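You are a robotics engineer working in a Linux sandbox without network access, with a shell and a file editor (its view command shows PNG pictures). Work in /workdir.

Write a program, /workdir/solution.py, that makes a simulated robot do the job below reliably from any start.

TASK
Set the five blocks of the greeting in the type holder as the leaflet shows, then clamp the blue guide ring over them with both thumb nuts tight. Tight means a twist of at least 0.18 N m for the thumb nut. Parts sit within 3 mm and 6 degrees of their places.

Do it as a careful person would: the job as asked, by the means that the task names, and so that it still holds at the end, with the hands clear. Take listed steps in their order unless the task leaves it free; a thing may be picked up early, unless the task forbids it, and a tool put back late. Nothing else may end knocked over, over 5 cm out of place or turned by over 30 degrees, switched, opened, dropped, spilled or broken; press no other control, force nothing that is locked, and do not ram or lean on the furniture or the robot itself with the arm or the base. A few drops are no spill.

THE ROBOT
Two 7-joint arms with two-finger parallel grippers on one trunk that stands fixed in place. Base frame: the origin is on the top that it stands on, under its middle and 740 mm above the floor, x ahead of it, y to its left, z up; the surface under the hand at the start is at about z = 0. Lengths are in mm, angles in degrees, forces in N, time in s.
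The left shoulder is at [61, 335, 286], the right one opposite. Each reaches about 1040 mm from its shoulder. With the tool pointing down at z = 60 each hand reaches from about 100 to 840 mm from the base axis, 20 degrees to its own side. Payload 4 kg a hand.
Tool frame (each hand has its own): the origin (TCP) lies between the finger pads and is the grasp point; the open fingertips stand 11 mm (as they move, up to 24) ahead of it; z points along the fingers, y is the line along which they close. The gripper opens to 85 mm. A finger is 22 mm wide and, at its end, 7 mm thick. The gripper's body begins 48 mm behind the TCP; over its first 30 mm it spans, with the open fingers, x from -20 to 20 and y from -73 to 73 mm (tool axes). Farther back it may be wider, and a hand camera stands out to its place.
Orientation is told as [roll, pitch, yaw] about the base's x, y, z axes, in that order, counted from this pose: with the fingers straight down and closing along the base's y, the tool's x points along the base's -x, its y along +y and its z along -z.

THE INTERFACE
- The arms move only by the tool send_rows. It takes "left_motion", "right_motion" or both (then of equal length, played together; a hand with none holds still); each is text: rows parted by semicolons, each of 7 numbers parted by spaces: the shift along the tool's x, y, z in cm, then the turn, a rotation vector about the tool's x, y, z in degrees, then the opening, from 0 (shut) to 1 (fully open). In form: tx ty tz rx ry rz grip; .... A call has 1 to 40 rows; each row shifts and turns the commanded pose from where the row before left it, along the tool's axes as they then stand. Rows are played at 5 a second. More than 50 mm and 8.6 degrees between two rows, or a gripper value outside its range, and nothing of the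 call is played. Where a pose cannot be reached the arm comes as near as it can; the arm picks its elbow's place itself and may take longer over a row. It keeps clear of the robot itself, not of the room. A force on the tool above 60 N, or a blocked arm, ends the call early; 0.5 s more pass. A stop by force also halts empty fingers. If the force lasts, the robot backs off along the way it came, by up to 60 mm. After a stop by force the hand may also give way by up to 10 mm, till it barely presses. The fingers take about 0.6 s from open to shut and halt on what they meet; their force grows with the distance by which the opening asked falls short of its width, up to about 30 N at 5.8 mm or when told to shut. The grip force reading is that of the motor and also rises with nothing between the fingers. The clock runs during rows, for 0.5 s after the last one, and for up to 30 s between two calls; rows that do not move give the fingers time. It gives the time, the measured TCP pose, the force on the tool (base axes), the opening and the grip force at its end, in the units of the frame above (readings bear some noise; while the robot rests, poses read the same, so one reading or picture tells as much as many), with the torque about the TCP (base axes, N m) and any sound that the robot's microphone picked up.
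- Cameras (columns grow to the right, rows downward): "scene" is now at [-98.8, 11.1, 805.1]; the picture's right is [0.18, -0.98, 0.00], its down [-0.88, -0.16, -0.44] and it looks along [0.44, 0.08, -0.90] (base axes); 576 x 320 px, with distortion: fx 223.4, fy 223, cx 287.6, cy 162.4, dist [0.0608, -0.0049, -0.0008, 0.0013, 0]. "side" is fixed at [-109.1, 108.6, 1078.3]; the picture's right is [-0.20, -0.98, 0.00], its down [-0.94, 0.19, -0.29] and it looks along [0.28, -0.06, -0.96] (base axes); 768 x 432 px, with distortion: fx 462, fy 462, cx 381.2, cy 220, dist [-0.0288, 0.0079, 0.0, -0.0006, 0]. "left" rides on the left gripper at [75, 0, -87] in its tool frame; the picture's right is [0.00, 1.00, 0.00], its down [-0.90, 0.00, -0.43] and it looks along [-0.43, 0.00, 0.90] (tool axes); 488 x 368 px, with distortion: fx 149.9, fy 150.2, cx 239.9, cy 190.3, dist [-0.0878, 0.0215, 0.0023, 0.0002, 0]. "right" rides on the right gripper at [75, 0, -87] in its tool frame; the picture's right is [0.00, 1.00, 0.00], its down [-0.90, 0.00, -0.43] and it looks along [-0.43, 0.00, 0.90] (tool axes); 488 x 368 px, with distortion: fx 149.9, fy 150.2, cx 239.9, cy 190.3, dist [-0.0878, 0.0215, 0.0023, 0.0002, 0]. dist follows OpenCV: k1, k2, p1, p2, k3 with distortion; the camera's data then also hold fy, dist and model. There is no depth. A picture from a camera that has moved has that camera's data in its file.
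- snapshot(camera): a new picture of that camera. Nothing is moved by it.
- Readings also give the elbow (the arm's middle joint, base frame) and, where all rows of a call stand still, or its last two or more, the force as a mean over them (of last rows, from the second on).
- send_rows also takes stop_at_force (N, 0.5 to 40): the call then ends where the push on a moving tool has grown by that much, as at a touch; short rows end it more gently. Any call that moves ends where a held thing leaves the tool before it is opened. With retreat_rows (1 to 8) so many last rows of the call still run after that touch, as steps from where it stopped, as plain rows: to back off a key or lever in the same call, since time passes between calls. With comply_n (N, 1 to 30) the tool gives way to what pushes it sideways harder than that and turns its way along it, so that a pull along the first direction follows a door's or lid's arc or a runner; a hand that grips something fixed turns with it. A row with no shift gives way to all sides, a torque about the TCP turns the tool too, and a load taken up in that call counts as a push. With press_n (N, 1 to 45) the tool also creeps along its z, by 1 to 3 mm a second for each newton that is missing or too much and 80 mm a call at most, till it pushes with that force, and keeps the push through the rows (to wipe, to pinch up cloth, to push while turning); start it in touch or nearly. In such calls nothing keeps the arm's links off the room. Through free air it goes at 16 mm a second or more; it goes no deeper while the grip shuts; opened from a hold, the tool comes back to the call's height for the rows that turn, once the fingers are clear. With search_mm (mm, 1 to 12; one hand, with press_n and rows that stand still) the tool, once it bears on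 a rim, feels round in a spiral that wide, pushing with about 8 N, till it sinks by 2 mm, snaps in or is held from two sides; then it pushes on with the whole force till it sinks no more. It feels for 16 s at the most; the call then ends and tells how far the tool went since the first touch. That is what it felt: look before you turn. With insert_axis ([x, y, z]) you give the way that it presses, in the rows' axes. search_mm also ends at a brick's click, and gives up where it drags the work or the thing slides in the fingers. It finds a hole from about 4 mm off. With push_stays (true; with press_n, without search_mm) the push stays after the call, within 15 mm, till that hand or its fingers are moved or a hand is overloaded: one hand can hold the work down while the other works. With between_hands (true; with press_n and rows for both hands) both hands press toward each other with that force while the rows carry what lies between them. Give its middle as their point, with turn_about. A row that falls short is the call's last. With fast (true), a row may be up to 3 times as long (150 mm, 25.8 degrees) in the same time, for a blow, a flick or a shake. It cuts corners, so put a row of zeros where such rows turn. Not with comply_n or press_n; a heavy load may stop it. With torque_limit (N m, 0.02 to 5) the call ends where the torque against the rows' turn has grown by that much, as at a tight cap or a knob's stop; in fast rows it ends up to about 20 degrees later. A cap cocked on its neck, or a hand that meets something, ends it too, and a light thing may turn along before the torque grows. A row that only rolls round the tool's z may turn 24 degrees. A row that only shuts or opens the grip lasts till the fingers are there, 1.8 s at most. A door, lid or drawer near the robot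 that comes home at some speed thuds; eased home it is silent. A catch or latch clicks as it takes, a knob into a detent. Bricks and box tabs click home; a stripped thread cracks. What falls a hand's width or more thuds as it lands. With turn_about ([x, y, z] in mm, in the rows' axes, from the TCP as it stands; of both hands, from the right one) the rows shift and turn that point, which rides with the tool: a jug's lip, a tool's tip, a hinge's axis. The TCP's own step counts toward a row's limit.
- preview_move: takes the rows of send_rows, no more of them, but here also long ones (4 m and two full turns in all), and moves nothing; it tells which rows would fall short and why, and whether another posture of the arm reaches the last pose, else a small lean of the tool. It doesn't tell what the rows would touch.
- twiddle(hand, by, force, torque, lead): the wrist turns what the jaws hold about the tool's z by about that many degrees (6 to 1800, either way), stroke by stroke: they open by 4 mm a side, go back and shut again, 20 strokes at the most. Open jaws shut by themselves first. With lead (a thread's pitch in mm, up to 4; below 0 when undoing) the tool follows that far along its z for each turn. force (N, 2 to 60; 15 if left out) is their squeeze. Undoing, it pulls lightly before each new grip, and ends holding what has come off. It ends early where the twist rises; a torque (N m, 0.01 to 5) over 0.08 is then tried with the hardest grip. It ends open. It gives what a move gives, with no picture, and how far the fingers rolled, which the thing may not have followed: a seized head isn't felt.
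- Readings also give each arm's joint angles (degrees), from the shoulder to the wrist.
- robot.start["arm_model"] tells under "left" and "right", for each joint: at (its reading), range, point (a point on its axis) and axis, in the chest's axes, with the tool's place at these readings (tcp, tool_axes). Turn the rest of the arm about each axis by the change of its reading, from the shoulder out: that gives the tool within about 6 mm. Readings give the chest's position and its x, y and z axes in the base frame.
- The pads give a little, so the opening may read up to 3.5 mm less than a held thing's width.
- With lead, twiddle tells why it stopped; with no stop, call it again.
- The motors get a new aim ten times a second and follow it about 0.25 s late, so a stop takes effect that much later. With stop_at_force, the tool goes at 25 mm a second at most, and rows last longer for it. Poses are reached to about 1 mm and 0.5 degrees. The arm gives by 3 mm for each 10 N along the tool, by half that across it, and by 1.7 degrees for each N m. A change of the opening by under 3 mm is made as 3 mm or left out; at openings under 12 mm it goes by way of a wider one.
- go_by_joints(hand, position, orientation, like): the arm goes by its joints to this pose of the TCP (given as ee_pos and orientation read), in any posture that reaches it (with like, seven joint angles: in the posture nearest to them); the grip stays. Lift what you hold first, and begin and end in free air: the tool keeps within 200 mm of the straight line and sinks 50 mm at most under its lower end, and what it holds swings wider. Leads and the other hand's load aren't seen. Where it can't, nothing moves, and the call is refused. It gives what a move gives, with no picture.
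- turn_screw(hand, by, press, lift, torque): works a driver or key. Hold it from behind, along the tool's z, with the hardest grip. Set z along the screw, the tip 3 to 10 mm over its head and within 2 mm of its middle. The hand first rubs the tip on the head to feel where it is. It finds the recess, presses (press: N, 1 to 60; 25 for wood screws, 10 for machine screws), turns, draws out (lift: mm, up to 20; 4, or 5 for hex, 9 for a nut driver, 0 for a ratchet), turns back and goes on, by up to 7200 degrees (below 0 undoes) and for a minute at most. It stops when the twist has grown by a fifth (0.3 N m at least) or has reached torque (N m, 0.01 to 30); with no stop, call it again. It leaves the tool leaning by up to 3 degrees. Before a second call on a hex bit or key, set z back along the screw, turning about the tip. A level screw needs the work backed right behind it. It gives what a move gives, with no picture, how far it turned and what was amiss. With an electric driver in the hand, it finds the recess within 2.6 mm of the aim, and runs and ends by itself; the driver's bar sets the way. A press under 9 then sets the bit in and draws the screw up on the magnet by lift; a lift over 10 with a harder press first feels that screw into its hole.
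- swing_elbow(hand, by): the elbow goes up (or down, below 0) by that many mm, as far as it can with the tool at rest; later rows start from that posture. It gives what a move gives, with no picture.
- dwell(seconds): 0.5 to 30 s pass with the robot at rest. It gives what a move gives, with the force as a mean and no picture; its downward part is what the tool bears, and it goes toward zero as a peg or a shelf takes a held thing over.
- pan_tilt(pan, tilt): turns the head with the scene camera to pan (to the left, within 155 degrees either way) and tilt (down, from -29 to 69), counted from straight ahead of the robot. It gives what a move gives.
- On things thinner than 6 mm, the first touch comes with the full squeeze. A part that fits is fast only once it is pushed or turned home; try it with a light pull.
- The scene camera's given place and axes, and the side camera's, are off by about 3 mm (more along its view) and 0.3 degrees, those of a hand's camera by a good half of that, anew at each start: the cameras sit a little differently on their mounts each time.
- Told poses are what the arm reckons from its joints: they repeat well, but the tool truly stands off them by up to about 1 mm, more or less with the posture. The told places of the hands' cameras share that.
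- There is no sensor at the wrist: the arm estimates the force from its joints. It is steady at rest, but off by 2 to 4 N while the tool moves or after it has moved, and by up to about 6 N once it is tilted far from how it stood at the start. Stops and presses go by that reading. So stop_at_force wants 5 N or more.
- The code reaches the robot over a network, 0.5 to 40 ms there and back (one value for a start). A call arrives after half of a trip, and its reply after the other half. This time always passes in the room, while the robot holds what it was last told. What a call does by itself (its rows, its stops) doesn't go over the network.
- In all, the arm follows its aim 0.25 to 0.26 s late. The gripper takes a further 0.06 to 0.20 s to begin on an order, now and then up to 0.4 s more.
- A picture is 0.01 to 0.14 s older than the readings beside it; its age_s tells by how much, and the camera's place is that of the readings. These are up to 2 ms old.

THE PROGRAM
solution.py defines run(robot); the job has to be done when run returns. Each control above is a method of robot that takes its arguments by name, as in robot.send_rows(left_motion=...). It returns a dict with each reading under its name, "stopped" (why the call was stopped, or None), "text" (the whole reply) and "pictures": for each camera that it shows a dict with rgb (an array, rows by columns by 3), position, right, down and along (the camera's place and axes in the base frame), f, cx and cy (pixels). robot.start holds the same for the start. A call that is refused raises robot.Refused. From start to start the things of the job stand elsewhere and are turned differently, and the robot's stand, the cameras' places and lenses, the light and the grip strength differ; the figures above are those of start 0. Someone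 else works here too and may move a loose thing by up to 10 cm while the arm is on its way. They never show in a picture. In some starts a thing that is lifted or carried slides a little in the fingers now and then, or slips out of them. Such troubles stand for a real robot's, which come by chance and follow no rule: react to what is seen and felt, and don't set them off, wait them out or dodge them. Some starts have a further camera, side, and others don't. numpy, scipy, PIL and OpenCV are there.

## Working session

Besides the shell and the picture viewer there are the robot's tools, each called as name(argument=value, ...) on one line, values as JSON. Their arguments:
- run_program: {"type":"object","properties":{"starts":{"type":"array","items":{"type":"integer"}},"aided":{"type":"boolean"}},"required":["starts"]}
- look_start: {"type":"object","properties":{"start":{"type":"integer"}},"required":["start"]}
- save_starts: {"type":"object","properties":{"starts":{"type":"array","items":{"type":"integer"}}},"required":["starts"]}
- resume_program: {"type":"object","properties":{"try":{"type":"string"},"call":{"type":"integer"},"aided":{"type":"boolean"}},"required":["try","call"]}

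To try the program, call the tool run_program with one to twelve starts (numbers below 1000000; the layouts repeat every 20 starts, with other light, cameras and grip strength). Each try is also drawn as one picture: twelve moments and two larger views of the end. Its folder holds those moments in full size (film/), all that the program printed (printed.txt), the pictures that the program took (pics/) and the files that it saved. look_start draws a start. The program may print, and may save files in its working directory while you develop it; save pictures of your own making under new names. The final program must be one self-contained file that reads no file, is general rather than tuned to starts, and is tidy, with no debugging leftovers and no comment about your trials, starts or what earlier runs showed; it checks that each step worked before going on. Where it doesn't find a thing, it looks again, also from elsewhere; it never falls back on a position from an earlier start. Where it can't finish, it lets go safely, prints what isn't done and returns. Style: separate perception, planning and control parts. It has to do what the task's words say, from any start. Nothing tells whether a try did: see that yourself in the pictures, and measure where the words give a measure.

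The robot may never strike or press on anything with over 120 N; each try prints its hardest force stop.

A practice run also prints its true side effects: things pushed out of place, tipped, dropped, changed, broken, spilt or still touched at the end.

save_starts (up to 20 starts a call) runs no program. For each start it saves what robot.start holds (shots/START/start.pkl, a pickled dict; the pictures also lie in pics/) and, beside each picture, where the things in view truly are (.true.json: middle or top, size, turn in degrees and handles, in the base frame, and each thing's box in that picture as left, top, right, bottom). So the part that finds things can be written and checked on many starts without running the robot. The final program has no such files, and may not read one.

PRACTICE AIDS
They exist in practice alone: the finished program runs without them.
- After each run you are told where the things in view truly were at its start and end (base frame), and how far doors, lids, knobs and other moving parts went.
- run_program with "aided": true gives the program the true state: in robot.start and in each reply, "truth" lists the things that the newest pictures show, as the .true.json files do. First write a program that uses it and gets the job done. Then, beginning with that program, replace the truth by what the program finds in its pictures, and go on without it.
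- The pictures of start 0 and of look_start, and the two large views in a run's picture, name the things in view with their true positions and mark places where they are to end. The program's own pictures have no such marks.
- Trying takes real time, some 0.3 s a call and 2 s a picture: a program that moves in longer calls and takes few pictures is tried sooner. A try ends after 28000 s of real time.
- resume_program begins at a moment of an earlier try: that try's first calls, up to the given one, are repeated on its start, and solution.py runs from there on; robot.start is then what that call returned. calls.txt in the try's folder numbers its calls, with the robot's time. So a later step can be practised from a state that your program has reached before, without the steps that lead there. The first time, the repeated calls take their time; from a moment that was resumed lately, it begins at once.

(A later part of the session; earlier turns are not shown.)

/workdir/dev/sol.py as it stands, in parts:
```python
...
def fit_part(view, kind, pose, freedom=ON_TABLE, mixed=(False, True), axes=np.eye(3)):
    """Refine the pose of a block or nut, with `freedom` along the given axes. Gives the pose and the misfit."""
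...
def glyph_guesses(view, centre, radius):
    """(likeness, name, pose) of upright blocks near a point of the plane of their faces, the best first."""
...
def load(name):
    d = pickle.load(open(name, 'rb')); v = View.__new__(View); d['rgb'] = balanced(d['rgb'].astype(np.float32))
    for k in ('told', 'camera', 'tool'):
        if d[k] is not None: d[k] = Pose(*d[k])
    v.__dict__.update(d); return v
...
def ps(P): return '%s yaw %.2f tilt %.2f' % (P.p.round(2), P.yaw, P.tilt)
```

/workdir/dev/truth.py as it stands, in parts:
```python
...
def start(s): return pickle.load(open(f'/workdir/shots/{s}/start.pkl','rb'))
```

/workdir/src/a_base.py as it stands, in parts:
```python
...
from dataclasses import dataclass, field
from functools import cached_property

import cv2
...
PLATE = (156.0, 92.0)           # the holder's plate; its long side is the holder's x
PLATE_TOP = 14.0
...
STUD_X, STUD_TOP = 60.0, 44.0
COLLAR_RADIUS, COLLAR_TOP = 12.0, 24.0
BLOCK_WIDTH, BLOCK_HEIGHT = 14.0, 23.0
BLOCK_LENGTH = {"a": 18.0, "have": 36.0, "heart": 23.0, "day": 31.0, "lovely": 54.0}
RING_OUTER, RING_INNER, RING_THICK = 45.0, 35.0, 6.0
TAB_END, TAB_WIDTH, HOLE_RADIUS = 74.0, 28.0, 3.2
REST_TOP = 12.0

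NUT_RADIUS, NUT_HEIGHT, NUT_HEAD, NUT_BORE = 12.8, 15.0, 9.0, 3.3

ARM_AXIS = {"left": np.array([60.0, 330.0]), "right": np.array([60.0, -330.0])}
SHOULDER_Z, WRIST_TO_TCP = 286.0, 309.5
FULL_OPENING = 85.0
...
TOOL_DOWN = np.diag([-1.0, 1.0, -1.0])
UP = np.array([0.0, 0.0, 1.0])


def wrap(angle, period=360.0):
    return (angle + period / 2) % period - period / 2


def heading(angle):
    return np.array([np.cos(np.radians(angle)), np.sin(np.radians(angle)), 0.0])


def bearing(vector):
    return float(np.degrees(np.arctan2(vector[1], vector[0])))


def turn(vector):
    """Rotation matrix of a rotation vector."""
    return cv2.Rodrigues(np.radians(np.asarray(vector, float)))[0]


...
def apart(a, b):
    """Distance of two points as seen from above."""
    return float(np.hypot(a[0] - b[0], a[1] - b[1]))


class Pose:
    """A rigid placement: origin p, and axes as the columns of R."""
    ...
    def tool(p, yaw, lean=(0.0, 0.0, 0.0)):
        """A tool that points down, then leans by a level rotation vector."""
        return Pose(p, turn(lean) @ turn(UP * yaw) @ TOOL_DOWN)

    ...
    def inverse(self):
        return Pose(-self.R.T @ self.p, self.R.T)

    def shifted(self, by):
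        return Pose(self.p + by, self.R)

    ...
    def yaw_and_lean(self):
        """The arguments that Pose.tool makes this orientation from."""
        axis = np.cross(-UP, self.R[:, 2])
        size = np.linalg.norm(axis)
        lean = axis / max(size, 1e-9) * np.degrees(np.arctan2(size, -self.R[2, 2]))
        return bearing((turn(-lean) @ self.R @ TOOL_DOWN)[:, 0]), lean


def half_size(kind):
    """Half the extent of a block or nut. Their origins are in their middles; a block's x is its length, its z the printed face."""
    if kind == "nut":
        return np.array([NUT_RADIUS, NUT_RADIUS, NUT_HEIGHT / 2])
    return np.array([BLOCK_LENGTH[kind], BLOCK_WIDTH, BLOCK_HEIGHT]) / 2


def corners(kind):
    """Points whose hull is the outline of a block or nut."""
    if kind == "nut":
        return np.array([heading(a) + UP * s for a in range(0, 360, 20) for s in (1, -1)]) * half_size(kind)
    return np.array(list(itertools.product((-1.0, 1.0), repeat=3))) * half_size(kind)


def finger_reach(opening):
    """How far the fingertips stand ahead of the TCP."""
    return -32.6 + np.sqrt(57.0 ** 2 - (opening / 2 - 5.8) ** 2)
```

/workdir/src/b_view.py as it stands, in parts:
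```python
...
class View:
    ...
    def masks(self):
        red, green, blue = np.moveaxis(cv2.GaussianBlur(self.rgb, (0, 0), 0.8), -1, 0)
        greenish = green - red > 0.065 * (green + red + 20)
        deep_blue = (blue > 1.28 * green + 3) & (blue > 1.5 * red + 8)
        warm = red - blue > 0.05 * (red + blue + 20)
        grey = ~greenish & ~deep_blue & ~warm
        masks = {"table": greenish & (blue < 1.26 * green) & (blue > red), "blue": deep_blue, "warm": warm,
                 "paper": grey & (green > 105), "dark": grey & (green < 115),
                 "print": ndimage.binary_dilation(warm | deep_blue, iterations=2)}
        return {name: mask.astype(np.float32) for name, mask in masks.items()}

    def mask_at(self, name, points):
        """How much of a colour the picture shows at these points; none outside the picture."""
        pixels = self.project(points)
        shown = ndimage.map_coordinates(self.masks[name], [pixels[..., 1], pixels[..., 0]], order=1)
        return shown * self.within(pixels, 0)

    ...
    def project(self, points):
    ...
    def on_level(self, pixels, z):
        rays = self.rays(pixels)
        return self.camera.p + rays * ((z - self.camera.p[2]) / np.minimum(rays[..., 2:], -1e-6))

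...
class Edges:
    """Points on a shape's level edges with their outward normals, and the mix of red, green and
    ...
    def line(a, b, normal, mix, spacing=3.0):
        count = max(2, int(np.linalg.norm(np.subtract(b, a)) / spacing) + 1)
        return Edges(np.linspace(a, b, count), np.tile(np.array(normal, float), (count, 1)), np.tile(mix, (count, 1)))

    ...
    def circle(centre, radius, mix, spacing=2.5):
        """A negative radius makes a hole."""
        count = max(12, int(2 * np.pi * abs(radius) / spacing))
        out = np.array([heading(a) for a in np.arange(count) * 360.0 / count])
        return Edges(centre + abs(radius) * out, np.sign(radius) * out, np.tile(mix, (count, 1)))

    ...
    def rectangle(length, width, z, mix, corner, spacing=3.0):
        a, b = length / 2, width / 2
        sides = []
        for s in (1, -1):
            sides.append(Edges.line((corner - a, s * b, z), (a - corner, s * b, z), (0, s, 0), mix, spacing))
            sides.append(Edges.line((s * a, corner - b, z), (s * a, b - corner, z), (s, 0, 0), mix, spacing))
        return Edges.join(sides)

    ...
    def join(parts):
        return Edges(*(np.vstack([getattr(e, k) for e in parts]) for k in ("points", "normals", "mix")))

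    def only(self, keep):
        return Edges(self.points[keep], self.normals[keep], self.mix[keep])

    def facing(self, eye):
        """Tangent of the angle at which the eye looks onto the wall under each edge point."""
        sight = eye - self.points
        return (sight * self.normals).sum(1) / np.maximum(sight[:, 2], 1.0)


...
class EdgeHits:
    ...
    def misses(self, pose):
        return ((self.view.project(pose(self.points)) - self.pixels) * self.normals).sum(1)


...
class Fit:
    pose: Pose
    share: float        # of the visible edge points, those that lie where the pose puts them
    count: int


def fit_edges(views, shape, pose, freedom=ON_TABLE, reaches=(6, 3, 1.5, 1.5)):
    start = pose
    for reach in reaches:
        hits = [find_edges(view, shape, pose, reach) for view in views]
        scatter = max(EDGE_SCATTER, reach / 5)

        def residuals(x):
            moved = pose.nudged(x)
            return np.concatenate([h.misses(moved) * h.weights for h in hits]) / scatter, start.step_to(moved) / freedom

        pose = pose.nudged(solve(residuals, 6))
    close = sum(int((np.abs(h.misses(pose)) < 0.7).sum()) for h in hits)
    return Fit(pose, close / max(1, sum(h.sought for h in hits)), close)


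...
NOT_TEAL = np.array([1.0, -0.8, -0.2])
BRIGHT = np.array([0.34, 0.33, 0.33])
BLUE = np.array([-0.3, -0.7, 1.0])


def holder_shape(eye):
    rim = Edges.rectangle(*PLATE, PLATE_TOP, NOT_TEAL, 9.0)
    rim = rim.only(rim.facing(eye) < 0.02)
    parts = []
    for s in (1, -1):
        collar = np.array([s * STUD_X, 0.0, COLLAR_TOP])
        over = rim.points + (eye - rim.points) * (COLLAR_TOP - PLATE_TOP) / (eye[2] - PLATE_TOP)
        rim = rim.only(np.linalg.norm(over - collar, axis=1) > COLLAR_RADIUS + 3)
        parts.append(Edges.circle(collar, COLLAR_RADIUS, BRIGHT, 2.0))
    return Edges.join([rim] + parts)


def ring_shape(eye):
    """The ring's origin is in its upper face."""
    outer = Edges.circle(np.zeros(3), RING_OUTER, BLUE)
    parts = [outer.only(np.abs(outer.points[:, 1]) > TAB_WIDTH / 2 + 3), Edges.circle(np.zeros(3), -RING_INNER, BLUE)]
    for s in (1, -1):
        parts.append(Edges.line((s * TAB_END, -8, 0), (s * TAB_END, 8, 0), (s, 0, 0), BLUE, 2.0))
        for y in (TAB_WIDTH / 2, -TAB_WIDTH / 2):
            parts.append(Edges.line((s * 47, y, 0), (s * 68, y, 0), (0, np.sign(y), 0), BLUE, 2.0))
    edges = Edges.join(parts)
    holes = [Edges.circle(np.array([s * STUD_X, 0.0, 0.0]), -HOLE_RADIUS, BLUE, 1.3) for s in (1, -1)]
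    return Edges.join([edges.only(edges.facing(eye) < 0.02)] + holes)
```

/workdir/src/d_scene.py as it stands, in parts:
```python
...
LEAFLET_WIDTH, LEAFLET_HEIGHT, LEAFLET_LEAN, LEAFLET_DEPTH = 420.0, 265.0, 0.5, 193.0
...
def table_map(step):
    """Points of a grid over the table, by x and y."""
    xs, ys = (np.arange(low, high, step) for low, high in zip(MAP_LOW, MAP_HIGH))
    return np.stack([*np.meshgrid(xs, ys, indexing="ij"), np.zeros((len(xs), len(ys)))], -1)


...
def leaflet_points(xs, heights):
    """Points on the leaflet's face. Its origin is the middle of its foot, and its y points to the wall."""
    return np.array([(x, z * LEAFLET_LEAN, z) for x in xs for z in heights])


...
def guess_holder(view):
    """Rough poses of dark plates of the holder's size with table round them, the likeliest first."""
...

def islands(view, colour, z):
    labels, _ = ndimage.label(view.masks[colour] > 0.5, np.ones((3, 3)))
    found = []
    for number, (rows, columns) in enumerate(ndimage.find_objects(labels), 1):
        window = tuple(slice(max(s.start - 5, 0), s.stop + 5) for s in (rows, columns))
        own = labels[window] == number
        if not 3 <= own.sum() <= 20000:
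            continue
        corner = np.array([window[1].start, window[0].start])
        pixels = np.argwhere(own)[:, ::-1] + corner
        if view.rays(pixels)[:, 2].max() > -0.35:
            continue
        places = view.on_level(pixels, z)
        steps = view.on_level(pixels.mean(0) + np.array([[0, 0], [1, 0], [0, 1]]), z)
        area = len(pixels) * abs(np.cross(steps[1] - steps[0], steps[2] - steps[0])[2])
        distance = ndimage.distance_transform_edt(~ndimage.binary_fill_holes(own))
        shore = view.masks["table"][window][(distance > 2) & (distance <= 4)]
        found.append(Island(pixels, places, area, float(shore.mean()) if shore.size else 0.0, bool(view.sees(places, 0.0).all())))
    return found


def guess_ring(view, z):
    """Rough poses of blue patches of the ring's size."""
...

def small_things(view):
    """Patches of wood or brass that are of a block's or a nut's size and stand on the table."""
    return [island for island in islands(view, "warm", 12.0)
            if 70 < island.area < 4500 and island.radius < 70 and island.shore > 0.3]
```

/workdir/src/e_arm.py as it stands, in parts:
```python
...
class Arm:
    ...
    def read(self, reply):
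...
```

```bash
cd /workdir; git init -q 2>/dev/null; sed -i 's/^NUT_RADIUS, NUT_HEIGHT, NUT_HEAD, NUT_BORE = .*/NUT_RADIUS, NUT_HEIGHT, NUT_HEAD, NUT_BORE = 12.9, 15.0, 8.5, 3.25/' src/a_base.py
cat > src/e_world.py <<'EOF'
# ======================================================================================
# Perception: what is known to be where
# ======================================================================================

CLOSE_RANGE = 235.0         # from farther than this a small thing is noted but not told apart
GOOD_MISFIT = 0.2
STANDING = np.array([30.0, 30.0, 0.02, 0.01, 0.01, 30.0])
NUT_STANDING = np.array([30.0, 30.0, 0.02, 0.01, 0.01, 0.01])
HALF_TURN = Pose.level((0, 0, 0), 180.0)


@dataclass(eq=False)
class Thing:
    kind: str               # a block's name, "nut", "ring", "rest", "holder" or "unknown"
    pose: Pose
    view: View = None       # the close view that the pose was last measured in
    radius: float = 0.0     # of an unknown thing
    sureness: float = 0.0   # that a block's print is read the right way up; of an unknown thing, that it is there
    placed: bool = False
    visits: int = 0


def read_block(view, name, pose, freedom=STANDING, mixed=(False, True)):
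    """Fit a block both ways round. Gives the better pose, its misfit and how much better it is."""
    pose, misfit = fit_part(view, name, pose, freedom, mixed)
    other, other_misfit = fit_part(view, name, pose @ HALF_TURN, freedom, (True,))
    if other_misfit < misfit:
        pose, misfit, other_misfit = other, other_misfit, misfit
    return pose, misfit, (other_misfit / misfit) ** 2 - 1


def identify(view, island):
    """The upright block or nut that explains an island or a part of it, or None."""
    found = []
    centre = view.on_level(island.pixels.mean(0), BLOCK_HEIGHT)
    for likeness, name, pose in glyph_guesses(view, centre, island.radius)[:2]:
        if likeness > 0.65:
            pose, misfit, sureness = read_block(view, name, pose)
            found.append((misfit, Thing(name, pose, view, sureness=sureness)))
    brass = island.pixels[view.masks["brass"][island.pixels[:, 1], island.pixels[:, 0]] > 0.5]
    if len(brass) > 25:
        pose = Pose(view.on_level(brass.mean(0), NUT_HEIGHT - 2) - UP * (NUT_HEIGHT / 2 - 2))
        pose, misfit = fit_part(view, "nut", pose, NUT_STANDING, (False, False, True))
        found.append((misfit, Thing("nut", pose, view)))
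    misfit, thing = min(found, key=lambda f: f[0], default=(1.0, None))
    note("identify", island.centre.round(), int(island.area), [(t.kind, round(m, 3), round(t.sureness, 2)) for m, t in found])  #dbg
    return thing if misfit < GOOD_MISFIT else None


class World:
    """The things on the table, kept up to date by every picture that it is shown."""

    def __init__(self):
        self.leaflet = None
        self.things = []
        self.table = np.zeros(table_map(20.0).shape[:2], bool)

    def all(self, kind, placed=False):
        return [t for t in self.things if t.kind == kind and t.placed == placed]

    def one(self, kind, placed=False):
        return next(iter(self.all(kind, placed)), None)

    def forget(self, things):
        self.things = [t for t in self.things if t not in things]

    def replace(self, thing):
        self.forget(self.all(thing.kind))
        self.things.append(thing)

    def on_table(self, points, margin):
        """Whether points lie well inside the hull of the table that has been seen."""
        sides = ConvexHull(table_map(20.0)[self.table][:, :2]).equations
        return (np.asarray(points)[..., :2] @ sides[:, :2].T + sides[:, 2]).max(-1) < -margin

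    def is_close(self, view, point, extra=0.0):
        return view.tool is not None and np.linalg.norm(point - view.camera.p) < CLOSE_RANGE + extra

    def is_bare(self, view, points):
        """Whether the picture shows nothing but table where these points should be."""
        return view.mask_at("table", points).mean() > 0.85

    def observe(self, view):
        self.table |= ndimage.binary_opening(view.mask_at("table", table_map(20.0)) > 0.9, np.ones((3, 3)))
        if view.tool is not None:
            self.observe_leaflet(view)
        self.observe_holder(view)
        self.observe_ring(view)
        self.observe_small_things(view)

    def observe_leaflet(self, view):
        def foot(eye):
            edges = Edges.line((15 - LEAFLET_WIDTH / 2, 0, 0), (LEAFLET_WIDTH / 2 - 15, 0, 0), (0, -1, 0), PAPER, 5.0)
            return edges.only(np.linalg.norm(edges.points - eye, axis=1) < 300)

        if len(foot(self.leaflet.inverse()(view.camera.p)).points) > 30:
            fit = fit_edges([view], foot, self.leaflet, np.array([10.0, 10.0, 0.01, 0.01, 0.01, 1.0]))
            if fit.share > 0.7 and fit.count > 25:
                self.leaflet = fit.pose

    def observe_holder(self, view):
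        holder = self.one("holder")
        shape = partial(holder_shape, ringed=bool(self.one("ring", placed=True)))

        def measured(pose):
            if not self.is_close(view, pose.p, 50.0):
                return None
            fit = fit_edges([view], shape, pose, HOLDER_FREEDOM, (9, 5, 3, 1.5, 1.5))
            note("holder fit", ps(fit.pose), round(fit.share, 2), fit.count)  #dbg
            return fit.pose if fit.share > 0.6 and fit.count > 50 and fit.spread > 25 else None

        if holder:
            pose = measured(holder.pose)
            if pose:
                return self.move_holder(holder, pose, view)
            if holder.view and not self.is_bare(view, holder.pose(PLATE_POINTS)) and not self.is_close(view, holder.pose.p):
                return None
            if self.is_bare(view, holder.pose(PLATE_POINTS)) and not holder.view:
                self.forget([holder])
        for guess, score in guess_holder(view):
            pose, holder = measured(guess), self.one("holder")
            stale = holder is None or (holder.view is None and score > holder.sureness) or self.is_bare(view, holder.pose(PLATE_POINTS))
            if pose or (stale and score > 1.33):
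                if holder is None:
                    holder = Thing("holder", guess)
                    self.things.append(holder)
                holder.sureness = score
                return self.move_holder(holder, pose or guess, view if pose else None)
        return None

    def move_holder(self, holder, pose, view):
        """The holder keeps the way round that it had, and what is in it goes along."""
        if abs(wrap(pose.yaw - holder.pose.yaw)) > 90:
            pose = pose @ HALF_TURN
        for thing in self.things:
            if thing.placed:
                thing.pose = pose @ holder.pose.inverse() @ thing.pose
        holder.pose, holder.view = pose, view

    def observe_ring(self, view):
        if self.one("ring", placed=True):
            return
        ring = self.one("ring")
        if ring and self.is_bare(view, ring.pose(RING_POINTS)):
            self.forget([ring])
            ring = None
        top = REST_TOP + RING_THICK
        for guess in ([ring.pose] if ring else []) + guess_ring(view, top):
            if self.is_close(view, guess.p, 30.0):
                fit = fit_edges([view], ring_shape, guess, np.array([30.0, 30.0, 10.0, 3.0, 3.0, 30.0]), (10, 6, 3, 1.5, 1.5))
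                note("ring fit", ps(fit.pose), round(fit.share, 2), fit.count)  #dbg
                if fit.share > 0.6 and fit.count > 50:
                    return self.move_ring(fit.pose, view)
            if ring is None and self.on_table(guess.p, 30.0):
                return self.move_ring(guess, None)

    def move_ring(self, pose, view):
        for top in (RING_THICK, REST_TOP + RING_THICK):
            if view and abs(pose.p[2] - top) < 4 and pose.tilt < 3:
                level = Pose.level(view.on_level(view.project(pose.p), top), pose.yaw)
                pose = fit_edges([view], ring_shape, level, STANDING, (3, 1.5, 1.5)).pose
        self.replace(Thing("ring", pose, view))
        if abs(pose.p[2] - REST_TOP - RING_THICK) < 1:
            self.replace(Thing("rest", Pose.level(pose.p * [1, 1, 0], pose.yaw)))

    def observe_small_things(self, view):
        loose = [t for t in self.things if not t.placed and t.kind not in ("holder", "ring", "rest")]
        self.forget([t for t in loose if self.is_gone(view, t)])
        known = [t.pose(corners(t.kind) * 1.1) for t in self.things if t.placed and t.kind != "ring"]
        for rest in self.all("rest"):
            known += [rest.pose(centre + CORNER_SIGNS * (half + 3)) for centre, half in REST_BARS]
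        known.append(self.leaflet(leaflet_points((-LEAFLET_WIDTH / 2, LEAFLET_WIDTH / 2), (0, LEAFLET_HEIGHT))))
        for _ in range(3):
            fresh = []
            for island in small_things(view, known):
                if not self.on_table(island.centre, 15.0):
                    continue
                thing = identify(view, island) if island.whole and self.is_close(view, island.centre) else None
                if thing:
                    self.add_part(thing)
                    fresh.append(thing.pose(corners(thing.kind) * 1.15))
                else:
                    self.add_unknown(view, island)
            known += fresh
            if not fresh:
                break

    def is_gone(self, view, thing):
        if np.linalg.norm(thing.pose.p - view.camera.p) > (400 if view.tool else 1400):
            return False
        spread = 5.0 if thing.kind != "unknown" and view.tool else 14.0
        points = thing.pose.p + np.array([(x, y, 0) for x in (-1, -0.5, 0, 0.5, 1) for y in (-1, -0.5, 0, 0.5, 1)]) * spread
        return view.mask_at("table", points).min() > 0.5

    def add_part(self, thing):
        near = [t for t in self.things if not t.placed and t.kind in SMALL + ("unknown",) and apart(t.pose.p, thing.pose.p) < 13]
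        for old in near:
            if old.kind == thing.kind in BLOCK_LENGTH and abs(wrap(old.pose.yaw - thing.pose.yaw, 180.0)) < 8:
                same = abs(wrap(old.pose.yaw - thing.pose.yaw)) < 90
                thing.sureness += old.sureness if same else -old.sureness
                if thing.sureness < 0:
                    thing.pose, thing.sureness = thing.pose @ HALF_TURN, -thing.sureness
        self.forget(near + (self.all(thing.kind) if thing.kind != "nut" else []))
        self.things.append(thing)

    def add_unknown(self, view, island):
        ring = self.one("ring")
        if ring and apart(ring.pose.p, island.centre) < 62 and not self.is_close(view, island.centre):
            return
        for thing in self.things:
            if thing.kind in SMALL and np.all(np.abs(thing.pose.inverse()(island.centre)[:2]) < half_size(thing.kind)[:2] + 9):
                return
            if thing.kind == "unknown" and apart(thing.pose.p, island.centre) < 18:
                if self.is_close(view, island.centre) and island.whole:
                    thing.pose, thing.radius = Pose(island.centre), min(island.radius, 30.0)
                thing.sureness += island.shore
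                return
        self.things.append(Thing("unknown", Pose(island.centre), radius=min(island.radius, 30.0), sureness=island.shore))
EOF
cat > src/f_plan.py <<'EOF'
# ======================================================================================
# Planning: where a hand can be
# ======================================================================================

UPPER_ARM, FOREARM = 420.8, 314.3
WRIST_LIMIT = 152.0         # of the wrist's turn; beyond it the arm has to swing its elbow out
SAFE_HEIGHT = 54.0          # everything on the table is lower than this


class Solid:
    """A box, or with rounding an upright cylinder, and the margin that is kept from it."""

    def __init__(self, pose, half, rounding=0.0, margin=2.5):
        self.pose, self.half, self.rounding, self.margin = pose, np.array(half, float), rounding, margin

    @staticmethod
    def rod(a, b, radius, margin=2.5):
        a, b = np.array(a, float), np.array(b, float)
        length = np.linalg.norm(b - a)
        along = Rotation.align_vectors([b - a], [UP])[0].as_matrix()
        return Solid(Pose((a + b) / 2, along), (0, 0, length / 2), radius, margin)

    def distance(self, points):
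        x, y, z = np.moveaxis(np.abs((points - self.pose.p) @ self.pose.R) - self.half, -1, 0)
        flat = np.hypot(np.maximum(x, 0), np.maximum(y, 0)) + np.minimum(np.maximum(x, y), 0) - self.rounding
        return np.hypot(np.maximum(flat, 0), np.maximum(z, 0)) + np.minimum(np.maximum(flat, z), 0) - self.margin


TABLE = Solid(Pose((0, 0, -100)), (3000, 3000, 100), margin=1.0)
ROBOT_SOLIDS = [Solid.rod((0, 0, 0), (0, 0, 60), 47), Solid(Pose((0, 0, 80)), (42, 22, 25)),
                Solid.rod((-5, 0, 100), (-120, 0, 700), 22), Solid.rod((-130, 0, 700), (-130, 0, 950), 120),
                *(Solid.rod((*axis, 0), (*axis, SHOULDER_Z + 55), 52, 6.0) for axis in ARM_AXIS.values())]


def room_solids(leaflet):
    """The leaflet, the wall behind it, and the parts of the robot that stand still."""
    half, top = LEAFLET_WIDTH / 2 + 8, LEAFLET_HEIGHT * np.array([0, LEAFLET_LEAN, 1])
    slope = Pose(top / 2, turn((-np.degrees(np.arctan(LEAFLET_LEAN)), 0, 0)))
    return ROBOT_SOLIDS + [
        Solid(leaflet @ slope @ Pose((0, 35, 0)), (half, 35, np.linalg.norm(top) / 2), margin=7.0),
        Solid(leaflet @ Pose((0, (top[1] + LEAFLET_DEPTH) / 2, top[2] / 2)), (half, (LEAFLET_DEPTH - top[1]) / 2, top[2] / 2), margin=10.0),
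        Solid(leaflet @ Pose((0, LEAFLET_DEPTH + 1000, 0)), (3000, 1000, 3000), margin=15.0)]


def thing_solids(thing):
    pose = thing.pose
    if thing.kind in BLOCK_LENGTH:
        return [Solid(pose, half_size(thing.kind))]
    if thing.kind == "nut":
        return [Solid(pose, (0, 0, NUT_HEIGHT / 2), NUT_RADIUS)]
    if thing.kind == "ring":
        middle = pose @ Pose(-UP * RING_THICK / 2)
        return [Solid(middle, (0, 0, RING_THICK / 2), RING_OUTER), Solid(middle, (TAB_END, TAB_WIDTH / 2, RING_THICK / 2))]
    if thing.kind == "rest":
        return [Solid(pose @ Pose(centre), half) for centre, half in REST_BARS]
    if thing.kind == "holder":
        plate = Solid(pose @ Pose(UP * PLATE_TOP / 2), (PLATE[0] / 2, PLATE[1] / 2, PLATE_TOP / 2), margin=1.5)
        return [plate] + [Solid(pose @ Pose((x, 0, top / 2)), (0, 0, top / 2), radius)
                          for x in (STUD_X, -STUD_X) for radius, top in ((COLLAR_RADIUS, COLLAR_TOP), (3.0, STUD_TOP))]
    return [Solid(Pose((*pose.p[:2], 12.0)), (0, 0, 12.0), 0.8 * thing.radius)]


def solids(world, but=()):
    return [TABLE] + room_solids(world.leaflet) + [s for t in world.things if t not in but for s in thing_solids(t)]


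@lru_cache(maxsize=None)
def hand_balls(opening):
    """Balls (x, y, z, radius) in the tool's frame that fill the hand."""
    half, tip = opening / 2, finger_reach(opening)
    finger = [(x, half + 3.75, tip - back, 3.75) for x in (-7.5, 0, 7.5) for back in (3.75, 11, 19, 27, 35)]
    for x in (-7, 7):
        finger += [(x, half + 18, tip - 48, 12), (x, 35 + 0.3 * opening, -52, 13), (x, 45 + 0.18 * opening, -72 - 0.15 * opening, 14)]
    finger += [(0, 15, -68, 22), (60, 25, -152, 30)]
    body = [(0, 0, z, 44) for z in (-110, -150, -190, -230, -270, -310)] + [(82, 0, -100, 21), (52, 0, -113, 14)]
    return np.array(finger + [(x, -y, z, r) for x, y, z, r in finger] + body, float)


def outline_points(kind):
    """Points on the outside of a thing, in its own frame."""
    if kind == "ring":
        rim = [RING_OUTER * heading(a) for a in range(0, 360, 20)]
        tabs = [(s * x, y, 0) for s in (1, -1) for x in (52, 63, TAB_END) for y in (-TAB_WIDTH / 2, 0, TAB_WIDTH / 2)]
        return np.array(rim + tabs) - UP * RING_THICK
    if kind == "holder":
        return Edges.rectangle(*PLATE, 7.0, BRIGHT, 0.0, 8.0).points
    return np.vstack([corners(kind) * [x, 1, 1] for x in (1.0, 0.5, 0.0)])


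def posture(side, poses):
    """For tool poses, with the elbow up: the wrists, the elbows, how far the arm stretches and how far the wrist bends."""
    along = np.array([pose.R[:, 2] for pose in poses])
    wrists = np.array([pose.p for pose in poses]) - WRIST_TO_TCP * along
    shoulder = np.r_[ARM_AXIS[side], SHOULDER_Z]
    way = wrists - shoulder
    stretch, radius = np.linalg.norm(way, axis=1), np.hypot(way[:, 0], way[:, 1]) + 1e-9
    lift = np.arctan2(way[:, 2], radius) + np.arccos(np.clip((UPPER_ARM ** 2 + stretch ** 2 - FOREARM ** 2) / (2 * UPPER_ARM * stretch), -1, 1))
    elbows = shoulder + UPPER_ARM * np.c_[way[:, :2] * (np.cos(lift) / radius)[:, None], np.sin(lift)]
    bend = np.degrees(np.arccos(np.clip(((wrists - elbows) * along).sum(1) / FOREARM, -1, 1)))
    return wrists, elbows, stretch, bend


def in_reach(side, poses, spare=0.0):
    wrists, _, stretch, bend = posture(side, poses)
    outside = np.linalg.norm(wrists[:, :2] - ARM_AXIS[side], axis=1) > 150
    return bool(np.all((stretch > 246 + spare) & (stretch < 724 - spare) & (bend < 112) & outside))


def clearances(side, poses, opening, obstacles, load=None):
    """For each pose and solid, the room between the solid and the hand, the forearm and the points of a load."""
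    balls = hand_balls(round(opening))
    if load is not None:
        balls = np.vstack([balls, np.c_[load, np.ones(len(load))]])
    wrists, elbows, _, _ = posture(side, poses)
    points = np.concatenate([[pose(balls[:, :3]) for pose in poses], np.stack([elbows, (elbows + wrists) / 2], 1)], 1)
    radii = np.r_[balls[:, 3], 58.0, 45.0]
    return np.array([(solid.distance(points) - radii).min(1) for solid in obstacles]).T


def polar(side, pose):
    """A tool pose as the wrist's radius and azimuth about the arm's foot, the tool's height, the wrist's turn and the lean.
    The turn is about the last joint's angle: zero with the camera on the side away from the foot."""
    yaw, lean = pose.yaw_and_lean()
    way = (pose.p - WRIST_TO_TCP * pose.R[:, 2])[:2] - ARM_AXIS[side]
    return np.array([np.hypot(*way), bearing(way), pose.p[2], wrap(yaw + 180.0 - bearing(way)), lean[0], lean[1]])


def from_polar(side, radius, azimuth, z, wrist, *lean):
    pose = Pose.tool((*ARM_AXIS[side], z), wrist + azimuth - 180.0, (*lean, 0.0))
    return pose.shifted(radius * heading(azimuth) + WRIST_TO_TCP * pose.R[:, 2] * [1, 1, 0])


def strain(side, pose):
    """How awkward a pose is for the arm; infinite if it is out of reach."""
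    wrist = abs(polar(side, pose)[3])
    if wrist > WRIST_LIMIT or not in_reach(side, [pose], 4.0):
        return np.inf
    stretch = posture(side, [pose])[2][0]
    return (wrist / WRIST_LIMIT) ** 4 + 0.2 * wrist / WRIST_LIMIT + max(0.0, 280 - stretch, stretch - 680) / 60


def can_lower(side, pose, opening, obstacles, height=45.0):
    """Whether the hand can come straight down into this pose."""
    poses = [pose.shifted(UP * height * share) for share in (0.0, 0.2, 0.5, 1.0)]
    return in_reach(side, poses) and clearances(side, poses, opening, obstacles).min() > 0


def lowest_point(pose, opening, load=None):
    balls = hand_balls(round(opening))
    lowest = (pose(balls[:, :3])[:, 2] - balls[:, 3]).min()
    return lowest if load is None else min(lowest, pose(load)[:, 2].min())


def raised(pose, opening, height, load=None):
    """The pose, moved up or down till the lowest point of the hand and its load is at this height."""
    return pose.shifted(UP * (height - lowest_point(pose, opening, load)))


# ======================================================================================
# Planning: ways from pose to pose
# ======================================================================================

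def leg_size(a, b):
    """The number of rows that a leg between two polar places takes at full speed."""
    d = b - a
    tilt = np.hypot(d[4], d[5])
    length = np.linalg.norm([d[0], d[2], np.radians(d[1]) * max(a[0], b[0])]) + np.radians(tilt) * WRIST_TO_TCP
    return max(length / 44.0, (abs(d[1] + d[3]) + tilt) / 8.0, abs(d[1]) / 6.0, abs(d[3]) / 9.0)


def eased(size):
    """Shares of a leg, one for each row, that begin and end slowly."""
    count = int(np.ceil(size)) + 3
    speeds = np.minimum(np.minimum(np.arange(1, count + 1), np.arange(count, 0, -1)) / 3.0, 1.0)
    return np.cumsum(speeds) / speeds.sum()


def routes(side, start, wrist, goal, opening, obstacles, load=None):
    """Lists of poses that lead from start to goal clear of the obstacles, the shortest first."""
    a, b = polar(side, start), polar(side, goal)
    a[3] = wrist
    needed = np.minimum(clearances(side, [start, goal], opening, obstacles, load).min(0) - 1.0, 7.0)
    tried = []
    for lift in (0.0, 25.0, 60.0, 130.0, 250.0):
        level = min(a[2], b[2]) + lift
        first, last = (np.r_[end[:2], max(end[2], level), end[3:]] for end in (a, b))
        tried.append((lift, [a, first, last, b]))
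        for radius, share in itertools.product((a[0], b[0], 290.0, 380.0, 480.0, 600.0), (0.0, 0.5, 1.0)):
            via = np.r_[radius, (first + share * (last - first))[1:3]]
            tried.append((lift, [a, first, np.r_[via, a[3:]], np.r_[via, b[3:]], last, b]))
            tried.append((lift, [a, first, np.r_[radius, first[1:]], np.r_[radius, last[1:]], last, b]))
    legs = [(lift, [(p, q) for p, q in zip(stops, stops[1:]) if np.abs(q - p).max() > 0.01]) for lift, stops in tried]
    seen = set()
    for _, way in sorted(legs, key=lambda w: w[0] / 8 + sum(leg_size(*leg) + 2 for leg in w[1])):
        key = np.round(way).tobytes()
        if key in seen:
            continue
        seen.add(key)
        probes = [from_polar(side, *(p + s * (q - p))) for p, q in way for s in np.linspace(0, 1, int(3 * leg_size(p, q)) + 3)[1:]]
        if not probes:
            yield [goal]
        elif in_reach(side, probes, -6.0) and np.all(clearances(side, probes, opening, obstacles, load) > needed):
            yield [from_polar(side, *(p + s * (q - p))) for p, q in way for s in eased(leg_size(p, q))]


def parking_poses(side, start, wrist, world):
    """Poses high up and drawn in, the farthest from the work first."""
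    obstacles, work = room_solids(world.leaflet), world.leaflet((0, -200, 0))
    options = []
    for azimuth, turned in itertools.product(np.arange(-100.0, 101.0, 5.0), np.arange(-120.0, 121.0, 30.0)):
        pose = from_polar(side, 300.0, azimuth, 520.0, turned, *(15.0 * heading(azimuth - 90))[:2])
        cost = -min(apart(pose.p, work), 620.0) + 0.5 * abs(azimuth - polar(side, start)[1]) + 0.1 * abs(turned - wrist)
        options.append((cost, pose))
    return (pose for _, pose in sorted(options, key=lambda o: o[0]) if clearances(side, [pose], FULL_OPENING, obstacles).min() > 45)


def viewpoints(side, start, wrist, point, world, height=SAFE_HEIGHT, wanted=None):
    """Poses from which the hand's camera has a close, steep view of a point, the handiest first."""
    azimuth = bearing(point[:2] - ARM_AXIS[side])
    options = []
    for turned, back, lean, lift in itertools.product(np.arange(-135.0, 136.0, 22.5), (35.0, 70.0, 5.0, 110.0), (0, 15, -15, 30, -30), (0, 40, 90)):
        pose = Pose.tool(point, turned + azimuth - 180.0, lean * heading(azimuth + 90))
        pose = raised(pose @ Pose((-back, 0, -height)), FULL_OPENING, height + lift)
        slant = abs(back - 45) / 40 + abs(lean) / 12 + lift / 25
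        fancy = abs(turned - wrist) / 120 if wanted is None else abs(turned - wanted) / 12
        options.append((slant + fancy + apart(pose.p, start.p) / 400 + (abs(turned) / WRIST_LIMIT) ** 4, pose))
    obstacles = solids(world)
    for _, pose in sorted(options, key=lambda o: o[0]):
        if strain(side, pose) < np.inf and clearances(side, [pose], FULL_OPENING, obstacles).min() > 6:
            yield pose
EOF
python3 - <<'EOF'
a=open('src/a_base.py').read()
a=a.replace("from functools import cached_property\n","from functools import cached_property, lru_cache, partial\n")
a=a.replace('''REST_TOP = 12.0
''','''REST_TOP = 12.0
REST_BARS = [(np.array([x, 0.0, 6.0]), np.array(half)) for x, half in ((26, (4.0, 50.0, 6.0)), (-26, (4.0, 50.0, 6.0)), (0, (26.0, 7.0, 6.0)))]
''')
a=a.replace('''ARM_AXIS =''','''SMALL = (*BLOCK_LENGTH, "nut")

ARM_AXIS =''')
a=a.replace('''UP = np.array([0.0, 0.0, 1.0])
''','''UP = np.array([0.0, 0.0, 1.0])
CORNER_SIGNS = np.array(list(itertools.product((-1.0, 1.0), repeat=3)))
''').replace("return np.array(list(itertools.product((-1.0, 1.0), repeat=3))) * half_size(kind)","return CORNER_SIGNS * half_size(kind)")
open('src/a_base.py','w').write(a)

b=open('src/b_view.py').read()
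b=b.replace('''"paper": grey''','''"brass": (red - blue > 0.36 * (red + blue + 20)) & (green > 0.62 * red),
                 "paper": grey''')
b=b.replace('''    count: int

''','''    count: int
    spread: float       # of those points across their main direction, in mm

''')
b=b.replace('''    close = sum(int((np.abs(h.misses(pose)) < 0.7).sum()) for h in hits)
    return Fit(pose, close / max(1, sum(h.sought for h in hits)), close)
''','''    close = np.vstack([h.points[np.abs(h.misses(pose)) < 0.7] for h in hits])
    spread = np.sqrt(max(np.linalg.eigvalsh(np.cov(close[:, :2].T))[0], 0.0)) if len(close) > 3 else 0.0
    return Fit(pose, len(close) / max(1, sum(h.sought for h in hits)), len(close), spread)
''')
b=b[:b.index('def holder_shape')]+'''def holder_shape(eye, ringed=False):
    """The plate's outline as it stands against the table, and the collars unless the ring hides them."""
    top, foot = (Edges.rectangle(*PLATE, z, NOT_TEAL, 9.0) for z in (PLATE_TOP, 0.0))
    rim = Edges.join([top.only(top.facing(eye) < 0.02), foot.only(foot.facing(eye) > (0.1 if ringed else np.inf))])

    def sight_at(z):
        return rim.points + (eye - rim.points) * ((z - rim.points[:, 2]) / (eye[2] - rim.points[:, 2]))[:, None]

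    hidden = np.zeros(len(rim.points), bool)
    for z in (COLLAR_TOP, COLLAR_TOP + RING_THICK, STUD_TOP) if ringed else (COLLAR_TOP,):
        x, y, _ = np.abs(sight_at(z)).T
        hidden |= np.hypot(x - STUD_X, y) < COLLAR_RADIUS + 3.5
        if ringed and z < STUD_TOP:
            hidden |= (np.hypot(x, y) < RING_OUTER + 3) | ((x < TAB_END + 3) & (y < TAB_WIDTH / 2 + 3))
    collars = [Edges.circle(np.array([x, 0.0, COLLAR_TOP]), COLLAR_RADIUS, BRIGHT, 2.0) for x in (STUD_X, -STUD_X)]
    return Edges.join([rim.only(~hidden)] + ([] if ringed else collars))


'''+b[b.index('def ring_shape'):]
b=b.replace('''BLUE = np.array([-0.3, -0.7, 1.0])
''','''BLUE = np.array([-0.3, -0.7, 1.0])
PAPER = np.array([1.0, -0.4, 0.0])
HOLDER_FREEDOM = np.array([30.0, 30.0, 0.3, 0.05, 0.05, 30.0])
PLATE_POINTS = np.array([(x, y, PLATE_TOP) for x in (-65, -35, 0, 35, 65) for y in (-33, 33)], float)
RING_POINTS = np.array([(RING_OUTER + RING_INNER) / 2 * heading(a) for a in range(0, 360, 30)])
''')
open('src/b_view.py','w').write(b)

d=open('src/d_scene.py').read()
d=d.replace('''def islands(view, colour, z):
    labels, _ = ndimage.label(view.masks[colour] > 0.5, np.ones((3, 3)))
''','''def islands(view, colour, z, known=()):
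    """The patches of a colour, apart from what lies within the hulls of the known point sets."""
    mask = view.masks[colour].astype(np.uint8)
    for points in known:
        if np.all((points - view.camera.p) @ view.camera.R[:, 2] > 10):
            cv2.fillConvexPoly(mask, cv2.convexHull(np.round(view.project(points)).astype(np.int32)), 0)
    labels, _ = ndimage.label(mask, np.ones((3, 3)))
''').replace("def small_things(view):","def small_things(view, known=()):").replace('islands(view, "warm", 12.0)','islands(view, "warm", 12.0, known)')
open('src/d_scene.py','w').write(d)
EOF
git mv -k src/e_arm.py src/m_arm.py 2>/dev/null; [ -f src/e_arm.py ] && mv src/e_arm.py src/m_arm.py; ls src; cat runs/007_start0/calls.txt | tail -30 | cut -c1-260
```

```text
a_base.py
b_view.py
c_block.py
d_scene.py
e_world.py
f_plan.py
m_arm.py
87 308.1 s send_rows
88 308.1 s snapshot
89 310.0 s send_rows
90 310.0 s snapshot
91 311.9 s send_rows
92 311.9 s snapshot
93 312.9 s send_rows
94 315.8 s send_rows
95 317.1 s send_rows
96 317.1 s snapshot
97 319.0 s send_rows
98 319.0 s snapshot
99 320.9 s send_rows
100 320.9 s snapshot
101 321.9 s send_rows
102 325.0 s send_rows
103 326.3 s send_rows
104 326.3 s snapshot
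105 328.2 s send_rows
106 328.2 s snapshot
107 330.1 s send_rows
108 330.1 s snapshot
109 331.1 s send_rows
110 333.2 s send_rows
111 334.5 s send_rows
112 334.5 s snapshot
113 336.2 s send_rows
114 336.2 s snapshot
115 338.4 s send_rows
116 338.4 s snapshot
```

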